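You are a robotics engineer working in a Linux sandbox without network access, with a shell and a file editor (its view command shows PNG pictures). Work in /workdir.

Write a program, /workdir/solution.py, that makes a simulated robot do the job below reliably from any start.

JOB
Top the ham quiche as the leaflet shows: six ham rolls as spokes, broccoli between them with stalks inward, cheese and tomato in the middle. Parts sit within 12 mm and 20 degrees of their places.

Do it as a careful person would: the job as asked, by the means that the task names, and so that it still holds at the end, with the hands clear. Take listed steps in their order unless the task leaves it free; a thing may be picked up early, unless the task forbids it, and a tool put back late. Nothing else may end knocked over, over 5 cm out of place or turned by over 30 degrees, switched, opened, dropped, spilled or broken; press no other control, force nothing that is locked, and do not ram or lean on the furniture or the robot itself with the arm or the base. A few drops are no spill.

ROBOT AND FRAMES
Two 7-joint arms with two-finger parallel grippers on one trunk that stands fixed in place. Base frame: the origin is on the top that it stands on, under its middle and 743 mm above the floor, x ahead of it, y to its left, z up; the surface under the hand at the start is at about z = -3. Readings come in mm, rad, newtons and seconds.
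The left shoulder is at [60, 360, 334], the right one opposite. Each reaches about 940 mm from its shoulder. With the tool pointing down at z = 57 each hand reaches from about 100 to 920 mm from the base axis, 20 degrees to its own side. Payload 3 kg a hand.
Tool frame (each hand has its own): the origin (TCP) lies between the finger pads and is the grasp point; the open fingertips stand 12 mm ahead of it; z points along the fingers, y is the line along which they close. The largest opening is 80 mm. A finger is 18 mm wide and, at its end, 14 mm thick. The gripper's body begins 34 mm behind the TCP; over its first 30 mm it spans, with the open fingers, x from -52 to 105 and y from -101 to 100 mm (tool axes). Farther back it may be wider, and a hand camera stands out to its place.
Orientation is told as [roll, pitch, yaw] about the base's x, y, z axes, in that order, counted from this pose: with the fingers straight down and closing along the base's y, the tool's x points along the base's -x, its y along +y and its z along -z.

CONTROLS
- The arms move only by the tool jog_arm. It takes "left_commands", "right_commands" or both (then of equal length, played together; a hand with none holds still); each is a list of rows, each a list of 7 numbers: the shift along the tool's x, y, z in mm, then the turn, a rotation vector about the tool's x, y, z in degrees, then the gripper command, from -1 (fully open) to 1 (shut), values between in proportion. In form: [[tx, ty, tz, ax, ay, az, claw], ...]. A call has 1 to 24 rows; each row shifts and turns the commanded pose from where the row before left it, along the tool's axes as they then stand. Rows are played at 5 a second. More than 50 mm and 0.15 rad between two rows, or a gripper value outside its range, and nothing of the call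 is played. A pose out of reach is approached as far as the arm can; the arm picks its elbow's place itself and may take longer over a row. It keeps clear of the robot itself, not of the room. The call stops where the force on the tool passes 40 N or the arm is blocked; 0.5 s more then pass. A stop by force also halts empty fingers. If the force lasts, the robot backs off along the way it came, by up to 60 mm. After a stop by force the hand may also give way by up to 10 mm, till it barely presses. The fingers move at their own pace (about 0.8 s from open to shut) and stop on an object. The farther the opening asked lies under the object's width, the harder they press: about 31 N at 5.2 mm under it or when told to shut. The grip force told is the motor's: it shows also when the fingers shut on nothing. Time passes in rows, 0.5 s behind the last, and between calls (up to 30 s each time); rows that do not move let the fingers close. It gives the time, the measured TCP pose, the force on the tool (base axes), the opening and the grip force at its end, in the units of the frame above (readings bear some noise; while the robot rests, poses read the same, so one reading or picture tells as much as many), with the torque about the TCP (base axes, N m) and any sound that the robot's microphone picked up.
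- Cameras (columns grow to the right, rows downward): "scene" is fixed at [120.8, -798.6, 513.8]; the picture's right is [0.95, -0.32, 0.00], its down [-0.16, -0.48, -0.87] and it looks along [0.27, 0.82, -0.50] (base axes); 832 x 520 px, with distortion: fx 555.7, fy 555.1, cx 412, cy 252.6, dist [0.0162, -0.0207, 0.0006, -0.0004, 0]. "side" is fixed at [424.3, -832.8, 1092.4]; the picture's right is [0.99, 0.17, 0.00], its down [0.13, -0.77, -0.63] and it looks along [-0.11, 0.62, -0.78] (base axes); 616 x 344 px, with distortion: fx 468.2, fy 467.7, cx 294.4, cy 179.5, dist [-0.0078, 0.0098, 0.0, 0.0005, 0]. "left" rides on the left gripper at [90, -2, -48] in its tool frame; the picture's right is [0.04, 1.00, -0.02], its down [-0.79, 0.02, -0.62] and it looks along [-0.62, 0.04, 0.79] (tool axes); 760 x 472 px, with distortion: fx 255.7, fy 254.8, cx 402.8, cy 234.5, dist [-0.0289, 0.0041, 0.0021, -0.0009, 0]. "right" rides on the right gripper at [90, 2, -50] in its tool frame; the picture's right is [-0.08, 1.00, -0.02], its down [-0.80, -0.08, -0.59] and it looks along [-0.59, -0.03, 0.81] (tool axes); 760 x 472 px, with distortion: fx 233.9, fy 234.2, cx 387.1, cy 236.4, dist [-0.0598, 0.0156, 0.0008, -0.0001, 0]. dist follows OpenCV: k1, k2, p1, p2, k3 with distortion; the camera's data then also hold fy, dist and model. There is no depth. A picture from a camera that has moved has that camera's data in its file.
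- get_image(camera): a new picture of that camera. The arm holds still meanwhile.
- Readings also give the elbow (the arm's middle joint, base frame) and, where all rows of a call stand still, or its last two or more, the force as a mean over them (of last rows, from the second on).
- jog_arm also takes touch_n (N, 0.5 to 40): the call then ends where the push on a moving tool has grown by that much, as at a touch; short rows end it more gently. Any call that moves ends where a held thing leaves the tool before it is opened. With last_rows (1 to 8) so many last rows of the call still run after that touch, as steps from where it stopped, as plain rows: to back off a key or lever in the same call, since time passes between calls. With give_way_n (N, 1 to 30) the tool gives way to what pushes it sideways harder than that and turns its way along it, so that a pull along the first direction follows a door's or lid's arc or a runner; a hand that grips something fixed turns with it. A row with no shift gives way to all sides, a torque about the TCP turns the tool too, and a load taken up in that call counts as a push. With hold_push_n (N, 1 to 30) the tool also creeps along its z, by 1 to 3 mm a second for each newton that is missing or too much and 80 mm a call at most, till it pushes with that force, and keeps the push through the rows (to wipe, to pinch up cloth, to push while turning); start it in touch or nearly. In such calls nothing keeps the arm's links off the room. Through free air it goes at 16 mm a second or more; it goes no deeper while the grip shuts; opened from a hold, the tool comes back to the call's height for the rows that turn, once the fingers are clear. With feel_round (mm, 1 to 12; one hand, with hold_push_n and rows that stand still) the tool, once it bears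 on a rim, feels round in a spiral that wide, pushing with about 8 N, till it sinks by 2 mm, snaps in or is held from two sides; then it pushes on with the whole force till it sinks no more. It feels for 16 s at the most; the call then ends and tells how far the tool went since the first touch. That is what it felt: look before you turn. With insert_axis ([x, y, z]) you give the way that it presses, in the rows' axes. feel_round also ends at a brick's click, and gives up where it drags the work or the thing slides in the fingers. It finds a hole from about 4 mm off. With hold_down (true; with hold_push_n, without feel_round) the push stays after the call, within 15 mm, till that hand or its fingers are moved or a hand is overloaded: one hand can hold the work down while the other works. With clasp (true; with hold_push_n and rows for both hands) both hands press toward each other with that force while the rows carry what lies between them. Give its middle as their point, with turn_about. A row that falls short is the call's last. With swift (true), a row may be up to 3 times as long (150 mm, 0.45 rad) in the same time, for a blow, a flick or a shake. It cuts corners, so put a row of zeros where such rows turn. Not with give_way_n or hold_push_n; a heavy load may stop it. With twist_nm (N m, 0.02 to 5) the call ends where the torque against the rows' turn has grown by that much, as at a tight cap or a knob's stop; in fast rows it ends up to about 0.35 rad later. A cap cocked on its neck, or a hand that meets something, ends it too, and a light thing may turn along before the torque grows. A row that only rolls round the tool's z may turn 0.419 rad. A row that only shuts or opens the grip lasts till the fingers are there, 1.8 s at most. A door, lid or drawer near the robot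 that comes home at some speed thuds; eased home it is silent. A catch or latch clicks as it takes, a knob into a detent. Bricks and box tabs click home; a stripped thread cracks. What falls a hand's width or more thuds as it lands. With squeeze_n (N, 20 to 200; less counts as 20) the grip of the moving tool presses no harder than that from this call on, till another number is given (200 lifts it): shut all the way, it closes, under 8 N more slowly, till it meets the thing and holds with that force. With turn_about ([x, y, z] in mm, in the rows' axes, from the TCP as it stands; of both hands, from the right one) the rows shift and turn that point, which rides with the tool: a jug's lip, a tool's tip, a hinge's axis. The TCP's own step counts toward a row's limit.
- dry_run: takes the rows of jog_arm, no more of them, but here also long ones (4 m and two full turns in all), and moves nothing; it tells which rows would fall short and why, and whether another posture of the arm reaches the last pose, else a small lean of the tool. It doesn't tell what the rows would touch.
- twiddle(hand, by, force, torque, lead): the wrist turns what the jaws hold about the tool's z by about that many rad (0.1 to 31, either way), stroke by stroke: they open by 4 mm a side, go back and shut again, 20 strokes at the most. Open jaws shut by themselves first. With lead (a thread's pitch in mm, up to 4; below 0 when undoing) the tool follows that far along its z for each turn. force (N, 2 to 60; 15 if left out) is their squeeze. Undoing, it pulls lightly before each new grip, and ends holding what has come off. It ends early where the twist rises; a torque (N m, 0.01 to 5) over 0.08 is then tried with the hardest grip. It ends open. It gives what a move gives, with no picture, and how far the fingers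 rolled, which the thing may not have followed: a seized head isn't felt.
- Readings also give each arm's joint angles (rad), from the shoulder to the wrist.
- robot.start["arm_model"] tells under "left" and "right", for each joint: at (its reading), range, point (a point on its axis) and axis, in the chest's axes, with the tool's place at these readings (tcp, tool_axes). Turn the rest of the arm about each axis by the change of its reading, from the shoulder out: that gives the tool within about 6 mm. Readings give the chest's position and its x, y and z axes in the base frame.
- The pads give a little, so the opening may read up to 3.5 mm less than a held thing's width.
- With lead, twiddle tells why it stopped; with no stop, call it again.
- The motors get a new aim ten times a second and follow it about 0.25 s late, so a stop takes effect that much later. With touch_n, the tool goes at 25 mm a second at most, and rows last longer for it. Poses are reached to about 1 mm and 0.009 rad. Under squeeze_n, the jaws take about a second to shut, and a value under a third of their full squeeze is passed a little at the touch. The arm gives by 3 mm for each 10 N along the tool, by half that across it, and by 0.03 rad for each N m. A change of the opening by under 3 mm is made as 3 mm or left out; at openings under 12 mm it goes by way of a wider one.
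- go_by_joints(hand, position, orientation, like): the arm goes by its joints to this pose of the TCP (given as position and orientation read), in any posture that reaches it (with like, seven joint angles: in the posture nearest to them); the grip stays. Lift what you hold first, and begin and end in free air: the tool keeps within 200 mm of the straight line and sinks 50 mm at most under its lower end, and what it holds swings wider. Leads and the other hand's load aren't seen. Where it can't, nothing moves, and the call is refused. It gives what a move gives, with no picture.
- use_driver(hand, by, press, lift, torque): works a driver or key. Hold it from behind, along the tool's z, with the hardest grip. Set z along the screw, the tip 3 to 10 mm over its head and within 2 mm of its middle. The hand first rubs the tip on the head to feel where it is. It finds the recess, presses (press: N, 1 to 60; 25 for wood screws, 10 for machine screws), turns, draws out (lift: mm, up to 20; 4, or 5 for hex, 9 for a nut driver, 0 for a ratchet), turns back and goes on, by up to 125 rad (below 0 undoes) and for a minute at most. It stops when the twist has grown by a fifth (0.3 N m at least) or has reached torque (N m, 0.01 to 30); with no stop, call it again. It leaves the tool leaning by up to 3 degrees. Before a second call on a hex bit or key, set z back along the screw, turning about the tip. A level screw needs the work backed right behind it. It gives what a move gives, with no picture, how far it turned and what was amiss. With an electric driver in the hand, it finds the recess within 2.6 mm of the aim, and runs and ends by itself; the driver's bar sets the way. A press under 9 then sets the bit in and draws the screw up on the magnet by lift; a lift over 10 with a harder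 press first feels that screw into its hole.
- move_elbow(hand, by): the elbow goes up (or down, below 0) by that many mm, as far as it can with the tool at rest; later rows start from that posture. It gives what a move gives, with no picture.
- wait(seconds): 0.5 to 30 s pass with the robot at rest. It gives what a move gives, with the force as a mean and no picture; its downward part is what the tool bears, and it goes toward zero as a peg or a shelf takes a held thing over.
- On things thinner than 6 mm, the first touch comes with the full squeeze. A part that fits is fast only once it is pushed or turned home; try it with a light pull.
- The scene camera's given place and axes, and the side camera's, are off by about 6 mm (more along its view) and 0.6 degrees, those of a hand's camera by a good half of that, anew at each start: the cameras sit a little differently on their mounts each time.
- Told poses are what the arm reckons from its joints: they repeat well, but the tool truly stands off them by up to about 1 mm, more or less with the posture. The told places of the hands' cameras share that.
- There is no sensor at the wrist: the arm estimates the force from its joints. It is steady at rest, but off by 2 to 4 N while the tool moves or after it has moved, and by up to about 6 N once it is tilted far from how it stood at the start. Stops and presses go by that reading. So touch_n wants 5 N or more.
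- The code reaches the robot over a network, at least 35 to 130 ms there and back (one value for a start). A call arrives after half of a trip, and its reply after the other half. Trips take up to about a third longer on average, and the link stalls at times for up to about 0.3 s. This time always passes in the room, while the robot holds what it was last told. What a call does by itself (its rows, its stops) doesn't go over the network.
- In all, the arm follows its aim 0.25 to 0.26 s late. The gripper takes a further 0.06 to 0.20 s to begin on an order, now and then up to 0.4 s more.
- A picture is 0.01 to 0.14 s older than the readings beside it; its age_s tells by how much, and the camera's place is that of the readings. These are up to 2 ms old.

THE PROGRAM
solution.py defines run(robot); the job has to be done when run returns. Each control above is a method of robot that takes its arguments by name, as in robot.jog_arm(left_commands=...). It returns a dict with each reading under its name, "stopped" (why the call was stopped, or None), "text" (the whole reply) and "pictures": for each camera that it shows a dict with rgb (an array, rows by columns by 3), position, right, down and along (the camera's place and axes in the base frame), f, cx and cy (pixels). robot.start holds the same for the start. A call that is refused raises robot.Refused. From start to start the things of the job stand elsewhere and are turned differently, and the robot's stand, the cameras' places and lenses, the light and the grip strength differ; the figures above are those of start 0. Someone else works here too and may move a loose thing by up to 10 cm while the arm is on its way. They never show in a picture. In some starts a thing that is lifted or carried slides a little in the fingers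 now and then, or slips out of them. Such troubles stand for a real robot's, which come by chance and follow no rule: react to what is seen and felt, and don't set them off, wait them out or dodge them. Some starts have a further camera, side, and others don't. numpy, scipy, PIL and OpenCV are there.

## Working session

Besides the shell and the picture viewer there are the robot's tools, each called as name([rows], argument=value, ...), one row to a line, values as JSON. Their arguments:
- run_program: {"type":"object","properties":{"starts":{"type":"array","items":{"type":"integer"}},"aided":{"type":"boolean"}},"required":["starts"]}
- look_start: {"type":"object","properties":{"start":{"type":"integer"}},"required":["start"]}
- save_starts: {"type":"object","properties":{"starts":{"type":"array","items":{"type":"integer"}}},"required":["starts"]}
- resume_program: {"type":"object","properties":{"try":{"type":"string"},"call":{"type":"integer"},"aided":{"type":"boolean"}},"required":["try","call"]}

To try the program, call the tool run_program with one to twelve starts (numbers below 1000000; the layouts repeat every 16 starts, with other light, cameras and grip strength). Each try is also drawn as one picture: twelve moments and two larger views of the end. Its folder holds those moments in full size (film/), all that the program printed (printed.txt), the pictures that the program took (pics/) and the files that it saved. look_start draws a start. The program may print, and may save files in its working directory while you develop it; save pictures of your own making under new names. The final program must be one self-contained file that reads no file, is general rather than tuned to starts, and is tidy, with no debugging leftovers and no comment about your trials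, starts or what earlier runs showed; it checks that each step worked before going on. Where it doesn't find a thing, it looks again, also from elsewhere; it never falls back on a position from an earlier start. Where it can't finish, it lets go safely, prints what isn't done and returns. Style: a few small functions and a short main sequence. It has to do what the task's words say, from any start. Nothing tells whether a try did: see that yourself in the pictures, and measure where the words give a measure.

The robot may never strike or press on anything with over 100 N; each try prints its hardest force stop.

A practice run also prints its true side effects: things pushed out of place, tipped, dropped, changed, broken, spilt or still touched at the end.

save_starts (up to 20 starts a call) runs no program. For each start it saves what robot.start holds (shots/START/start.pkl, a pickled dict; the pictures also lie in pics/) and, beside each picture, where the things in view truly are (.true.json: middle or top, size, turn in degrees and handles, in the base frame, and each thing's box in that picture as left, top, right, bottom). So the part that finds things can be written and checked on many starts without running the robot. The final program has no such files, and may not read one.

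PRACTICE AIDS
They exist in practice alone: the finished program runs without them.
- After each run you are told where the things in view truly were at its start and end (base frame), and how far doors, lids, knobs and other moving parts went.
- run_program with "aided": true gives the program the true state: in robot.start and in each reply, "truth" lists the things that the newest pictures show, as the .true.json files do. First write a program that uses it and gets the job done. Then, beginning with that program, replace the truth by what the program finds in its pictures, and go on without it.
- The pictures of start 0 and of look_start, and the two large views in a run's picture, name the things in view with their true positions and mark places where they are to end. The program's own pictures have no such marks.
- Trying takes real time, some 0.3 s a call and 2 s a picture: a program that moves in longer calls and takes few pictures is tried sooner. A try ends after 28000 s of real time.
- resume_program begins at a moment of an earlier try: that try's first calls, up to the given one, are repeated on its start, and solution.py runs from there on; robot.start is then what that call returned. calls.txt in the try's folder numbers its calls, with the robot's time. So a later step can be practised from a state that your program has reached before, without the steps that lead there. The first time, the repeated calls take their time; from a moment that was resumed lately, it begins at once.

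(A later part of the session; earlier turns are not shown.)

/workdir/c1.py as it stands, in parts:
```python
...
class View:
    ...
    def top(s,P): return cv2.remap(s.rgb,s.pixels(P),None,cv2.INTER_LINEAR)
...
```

View /workdir/a.png

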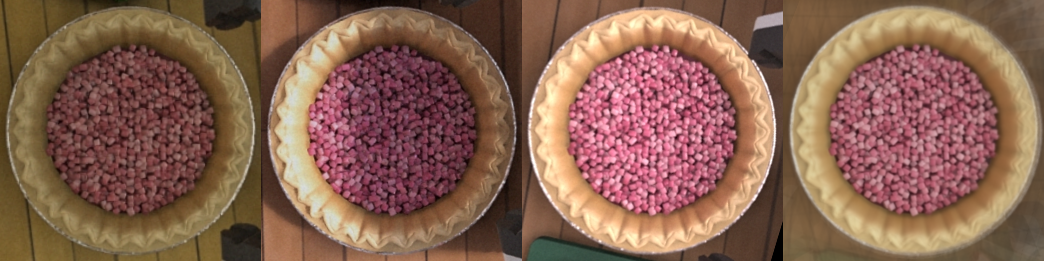

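```bash
cd /workdir && cat > e3.py <<'E'
import pickle,glob,time,sys
from see import *
ims=[]
for s in (87,101,94,100):
    f=f'runs/016_start{s}'
    D,T=pickle.load(open(f+'/data.pkl','rb')); F=pickle.load(open(f+'/fix.pkl','rb'))
    X,Y=np.meshgrid(np.arange(280,-80,-1.),np.arange(600,-600,-1.),indexing='ij'); G=np.dstack([X,Y,0*X])
    S=[d for d in D if d['tag']=='survey']
    a,b=[View(d['pic'],F[d['arm']][0]).top(G) for d in (S[7],S[2])]
    im=np.where((Y>0)[...,None],a,b); im=(255*(im/255.)**.7).astype(np.uint8)
    im[(X%50==0)&(Y%4==0)|(Y%50==0)&(X%4==0)]=(0,255,0); im[(X==0)|(Y==0)]=(255,0,0)
    ims.append(im)
cv2.imwrite('a.png',np.vstack(ims)[...,::-1])
E
python3 e3.py
```

```text
(no output)
```

View /workdir/a.png

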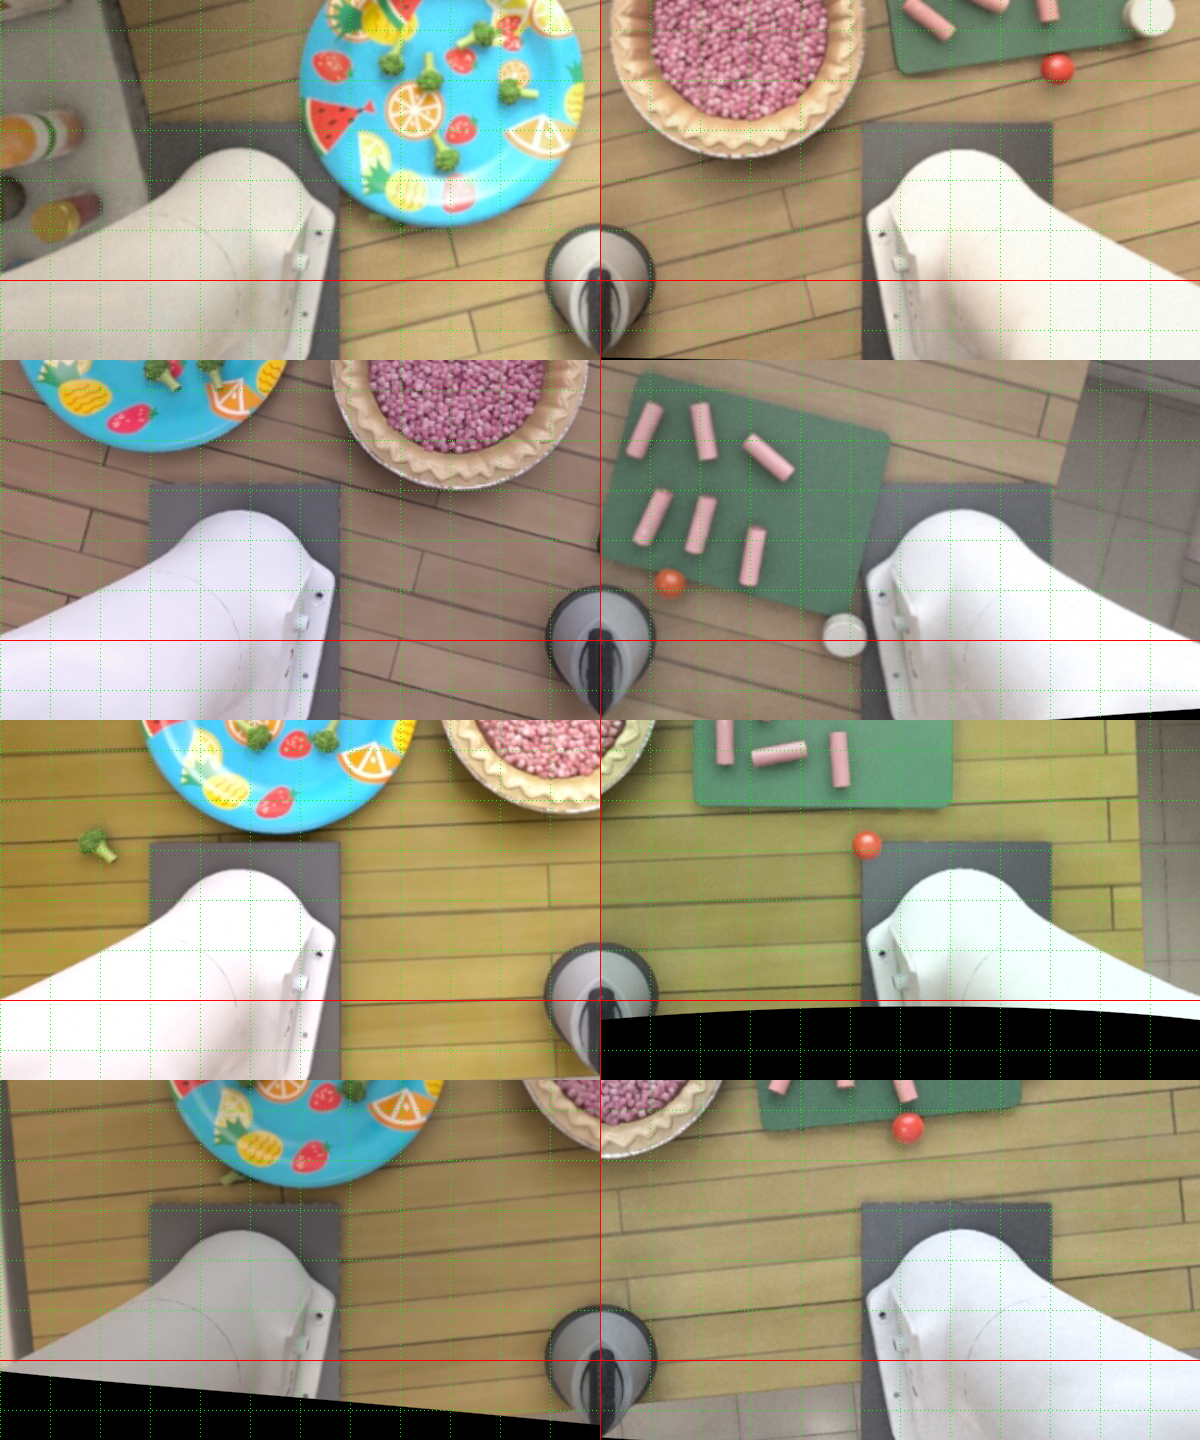

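```bash
cd /workdir
cat > c3.py <<'E'
import glob
from c1 import *
from scipy.spatial import cKDTree
def calib2(pics):
    sift=cv2.SIFT_create(2000,contrastThreshold=.015); F=[]
    for p in pics:
        v=View(p); k,d=sift.detectAndCompute(v.rgb[:300],None)
        r=cv2.undistortPoints(np.float32([q.pt for q in k])-.25,v.K,v.dist)[:,0]
        F.append((np.c_[r,np.ones(len(r))],d))
    M=[]
    for i,j in itertools.combinations(range(len(pics)),2):
        M+=[(i,j,*F[i][0][a.queryIdx],*F[j][0][a.trainIdx]) for a,b in cv2.BFMatcher().knnMatch(F[i][1],F[j][1],k=2) if a.distance<.7*b.distance]
    M=np.array(M)
    def meet(fix):
        I,J=M[:,0].astype(int),M[:,1].astype(int)
        V=[View(p,fix) for p in pics]; E=np.array([v.eye for v in V]); R=np.array([v.R for v in V])
        a=np.einsum('nij,nj->ni',R[I],M[:,2:5]); b=np.einsum('nij,nj->ni',R[J],M[:,5:]); n=np.cross(a,b); nn=(n*n).sum(1); d=E[J]-E[I]
        P=E[I]+a*((np.cross(d,b)*n).sum(1)/nn)[:,None]
        return (d*n).sum(1)/nn**.5*500/(np.linalg.norm(P-E[I],axis=1)+np.linalg.norm(P-E[J],axis=1)), P
    e,P=meet(np.zeros(6)); M=M[(abs(e)<15)&(abs(P[:,2]-100)<160)]
    f=lambda x:np.r_[meet(x)[0],x/[3,3,3,.3,.3,.3]]
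    x=least_squares(f,np.zeros(6),loss='soft_l1',f_scale=.3).x
    e,P=meet(x)
    return x,P[abs(e)<1]
ims=[]
for f in sorted(glob.glob('runs/016*')):
    D,T=pickle.load(open(f+'/data.pkl','rb')); F=pickle.load(open(f+'/fix.pkl','rb'))
    q=[t for t in T if t['name']=='ham quiche'][0]; l=[t for t in T if t['name']=='quiche leaflet'][0]; o=[]; C=[]
    for arm in F:
        x,P=calib2([d['pic'] for d in D if d['arm']==arm and d['tag']!='close']); near=np.hypot(*(P[:,:2]-q['centre'][:2]).T)<75
        o+=[(x-F[arm][0])[:3].round(1).tolist(),len(P),int(near.sum()),round(float(np.median(P[near,2])-q['foot_top_z'][0]),1)]; C.append(P)
    C=np.vstack(C); C=C[C[:,2]>55]; C=C[cKDTree(C).query(C,6)[0][:,-1]<25]
    print(f[-8:],o,len(C))
    im=np.full((260,500,3),255,np.uint8); px=lambda p:(int(250-p[1]/3.5),int(225-p[0]/3.5))
    cv2.circle(im,px(q['centre']),33,(0,0,255)); 
    cv2.polylines(im,[np.int32([px(l['centre']+Rotation.from_euler('z',l['yaw'],degrees=True).apply([a*210,b*96,0])) for a,b in((1,1),(1,-1),(-1,-1),(-1,1))])],1,(0,160,0))
    for p in C: cv2.circle(im,px(p),1,(int(min(p[2],255)),0,int(255-min(p[2],255))))
    im[-1]=0; im[:,-1]=0; ims.append(im)
cv2.imwrite('a.png',np.vstack([np.hstack(ims[i:i+3]) for i in range(0,12,3)]))
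E
time python3 c3.py
```

```text
start100 [[0.1, -0.1, -0.3], 1418, 680, 25.3, [0.0, 0.0, 0.0], 1698, 736, 25.1] 9
start101 [[-0.1, -0.0, -0.3], 915, 433, 26.3, [0.1, 0.3, 0.3], 1505, 691, 25.4] 55
_start87 [[-0.1, 0.0, 0.1], 2383, 1213, 27.3, [0.3, 0.1, 0.7], 1978, 619, 25.4] 21
_start88 [[-0.0, -0.1, 0.1], 1415, 572, 25.4, [0.0, -0.1, 0.1], 1087, 339, 25.8] 0
_start89 [[0.1, 0.0, -0.4], 904, 446, 25.2, [0.2, -0.1, -0.2], 602, 171, 25.3] 16
_start90 [[-0.1, 0.0, 0.1], 1686, 647, 24.5, [0.4, -0.7, -0.6], 1315, 447, 26.1] 33
_start91 [[-0.0, 0.1, -0.1], 1002, 507, 25.3, [-0.0, -0.1, -0.1], 1591, 843, 25.7] 0
_start92 [[-0.1, 0.2, 0.2], 1008, 341, 25.1, [-0.0, -0.1, -0.1], 1573, 644, 25.4] 3
_start93 [[-0.4, -0.3, 0.1], 839, 450, 25.2, [-0.0, -0.1, -0.6], 957, 425, 26.4] 0
_start94 [[-0.0, -0.0, -0.1], 1674, 976, 26.4, [-0.1, 0.0, 0.1], 2393, 1062, 26.7] 17
_start95 [[0.0, 0.1, 0.2], 910, 371, 26.7, [0.0, -0.0, 0.2], 1123, 401, 25.3] 43
_start96 [[0.1, -0.0, -0.1], 1460, 630, 26.2, [-0.0, -0.2, -0.1], 1388, 437, 25.9] 18
real	0m24.954s
user	0m43.713s
sys	0m1.206s
```

View /workdir/a.png

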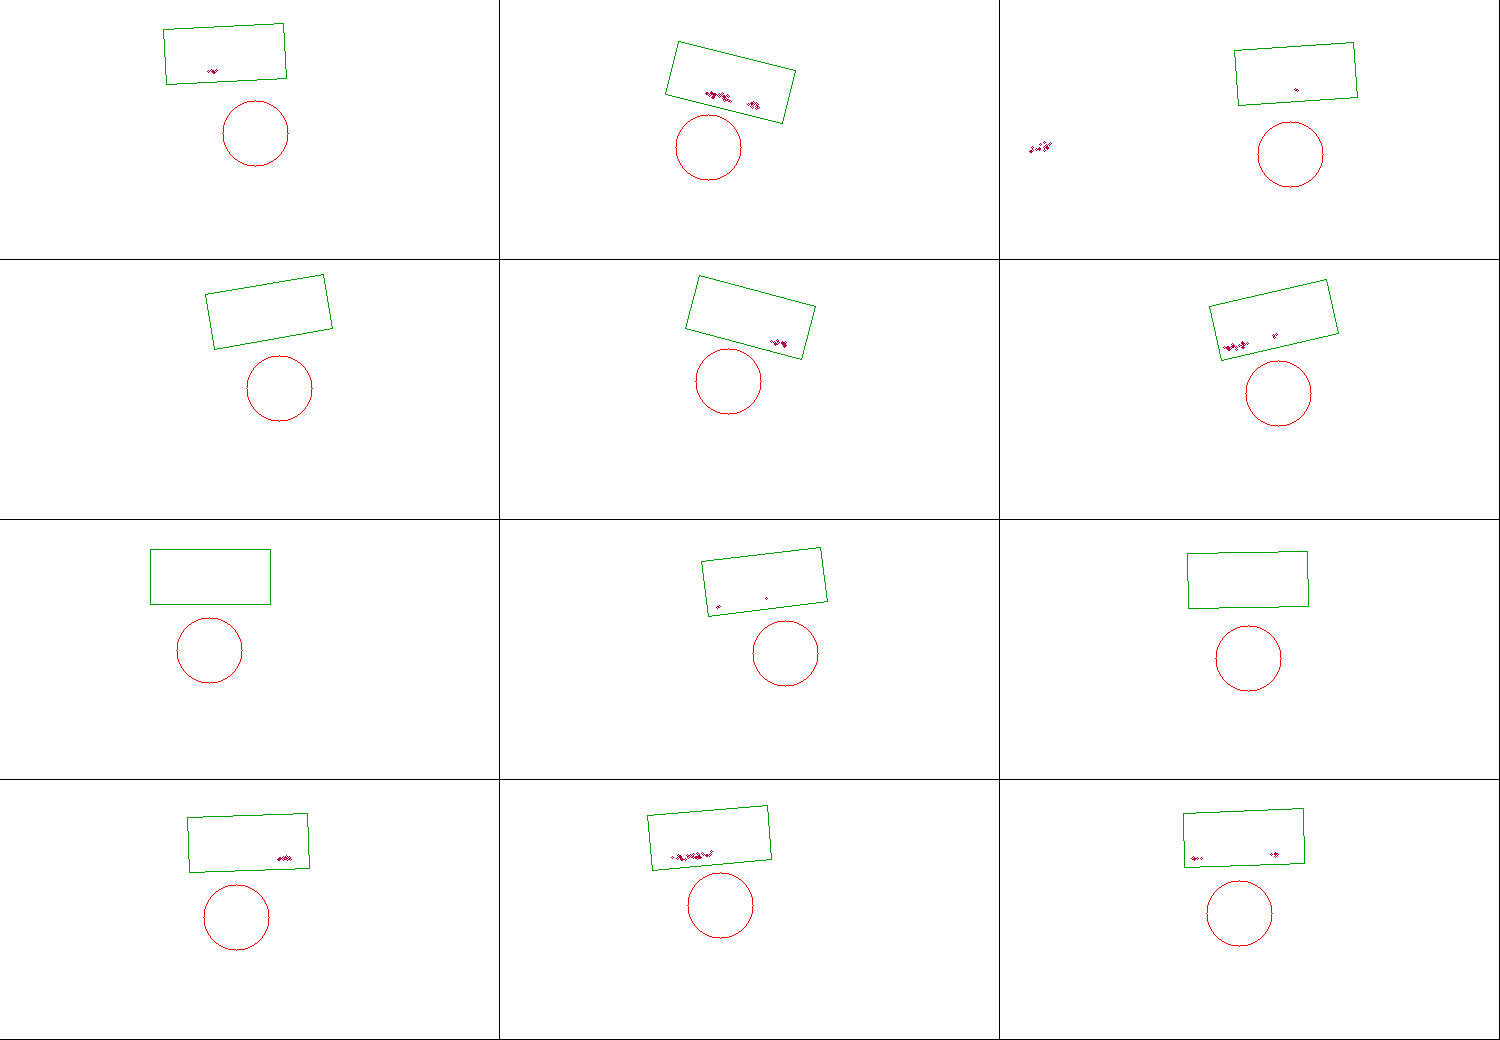

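```bash
cd /workdir && sed -n '/^def run/,$p' runs/013_start11/solution.py | cut -c1-200; cat runs/013_start11/printed.txt | cut -c1-200 | head -24; cat runs/013_start11/log.txt 2>/dev/null | cut -c1-200 | head -24
```

```text
def run(robot):
    L,R=Arm(robot,'left'),Arm(robot,'right')
    R.go((R.p+[0,0,80],None),([380,-300,350],att()),([230,-650,400],att(-60))); P(R.r['right_joint angles'],R.r['right_elbow'])
    L.go((L.p+[0,0,40],None),([400,360,200],att()))
    A=L
    def tr(n):
        A.pic(); return [t for t in A.ri['truth'] if t['name']==n]
    A.grip(0); A.open=2
    for xy,st in ():
        A.go(([*A.p[:2],120],None),([330,100,120],None),([*xy,120],att(0)),([*xy,22],None)); A.go(([*xy,0],None),step=st,touch_n=5); show(A,'table -3')
    A.go(([*A.p[:2],120],None),([330,100,120],None))
    for h,e in ((2,82),(4,87),(7,93),(10,100),(14,110),(18,122)):
        A.go(([340,440,130],att(0,15))); c=np.array(tr('floret plate')[0]['centre'][:2])
        A.go(([c[0]+55,c[1]-5,40],att(0))); A.go(([c[0]+55,c[1]-5,13+h],None),step=5,touch_n=6)
        A.go(([c[0]+e,c[1]-5,13+h],None),step=4); x=A.p; A.go(([c[0]+e-10,c[1],100],None),([340,440,130],att(0,15))); d=tr('floret plate')[0]
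        P('plate h',x[2]-13,c,d['centre'],d['yaw'],'edge r',np.hypot(x[0]+9-d['centre'][0],15+abs(x[1]-d['centre'][1])))
    for h,e in ((2,80),(5,-83),(10,86),(16,-92)):
        A.go(([320,143,130],att(0))); c=np.array(tr('ham quiche')[0]['centre'][:2])
        A.go(([c[0],c[1],60],None)); A.go(([c[0],c[1],35.5+h],None),step=5,touch_n=6)
        A.go(([c[0]+e,c[1],35.5+h],None),step=4); x=A.p; A.go(([c[0]+e*.8,c[1],100],None),([320,143,130],att(0))); d=tr('ham quiche')[0]
        P('quiche h',x[2]-35.5,c,d['centre'],d['yaw'],'edge r',np.hypot(abs(x[0]-d['centre'][0])+9,15))
[-0.389, -0.834, -0.503, 2.531, -0.372, 1.391, 0.374] [-126.9, -325.9, 599.9]
plate h 1.5999999999999996 [328. 446.] [328.0, 446.0, 10.0] -93.0 edge r 93.05278072148083
plate h 4.199999999999999 [328. 446.] [328.0, 446.0, 10.0] -93.0 edge r 97.66647326488244
plate h 7.100000000000001 [328. 446.] [331.0, 446.0, 10.0] -92.0 edge r 100.98024559288811
plate h 9.5 [331. 446.] [339.0, 444.0, 10.0] -90.0 edge r 103.10121240800227
plate h 14.5 [339. 444.] [352.0, 441.0, 10.0] -89.0 edge r 107.17299100053148
plate h 18.4 [352. 441.] [374.0, 440.0, 10.0] -89.0 edge r 110.18570687707185
quiche h 2.200000000000003 [331. 143.] [332.0, 143.0, 21.0] 176.0 edge r 88.77640452282351
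quiche h 5.899999999999999 [332. 143.] [327.0, 144.0, 21.0] 176.0 edge r 89.66359350371812
quiche h 10.899999999999999 [327. 144.] [329.0, 144.0, 21.0] 176.0 edge r 92.52399688729406
quiche h 16.700000000000003 [329. 144.] [321.0, 145.0, 21.0] 176.0 edge r 94.99178911884965
```

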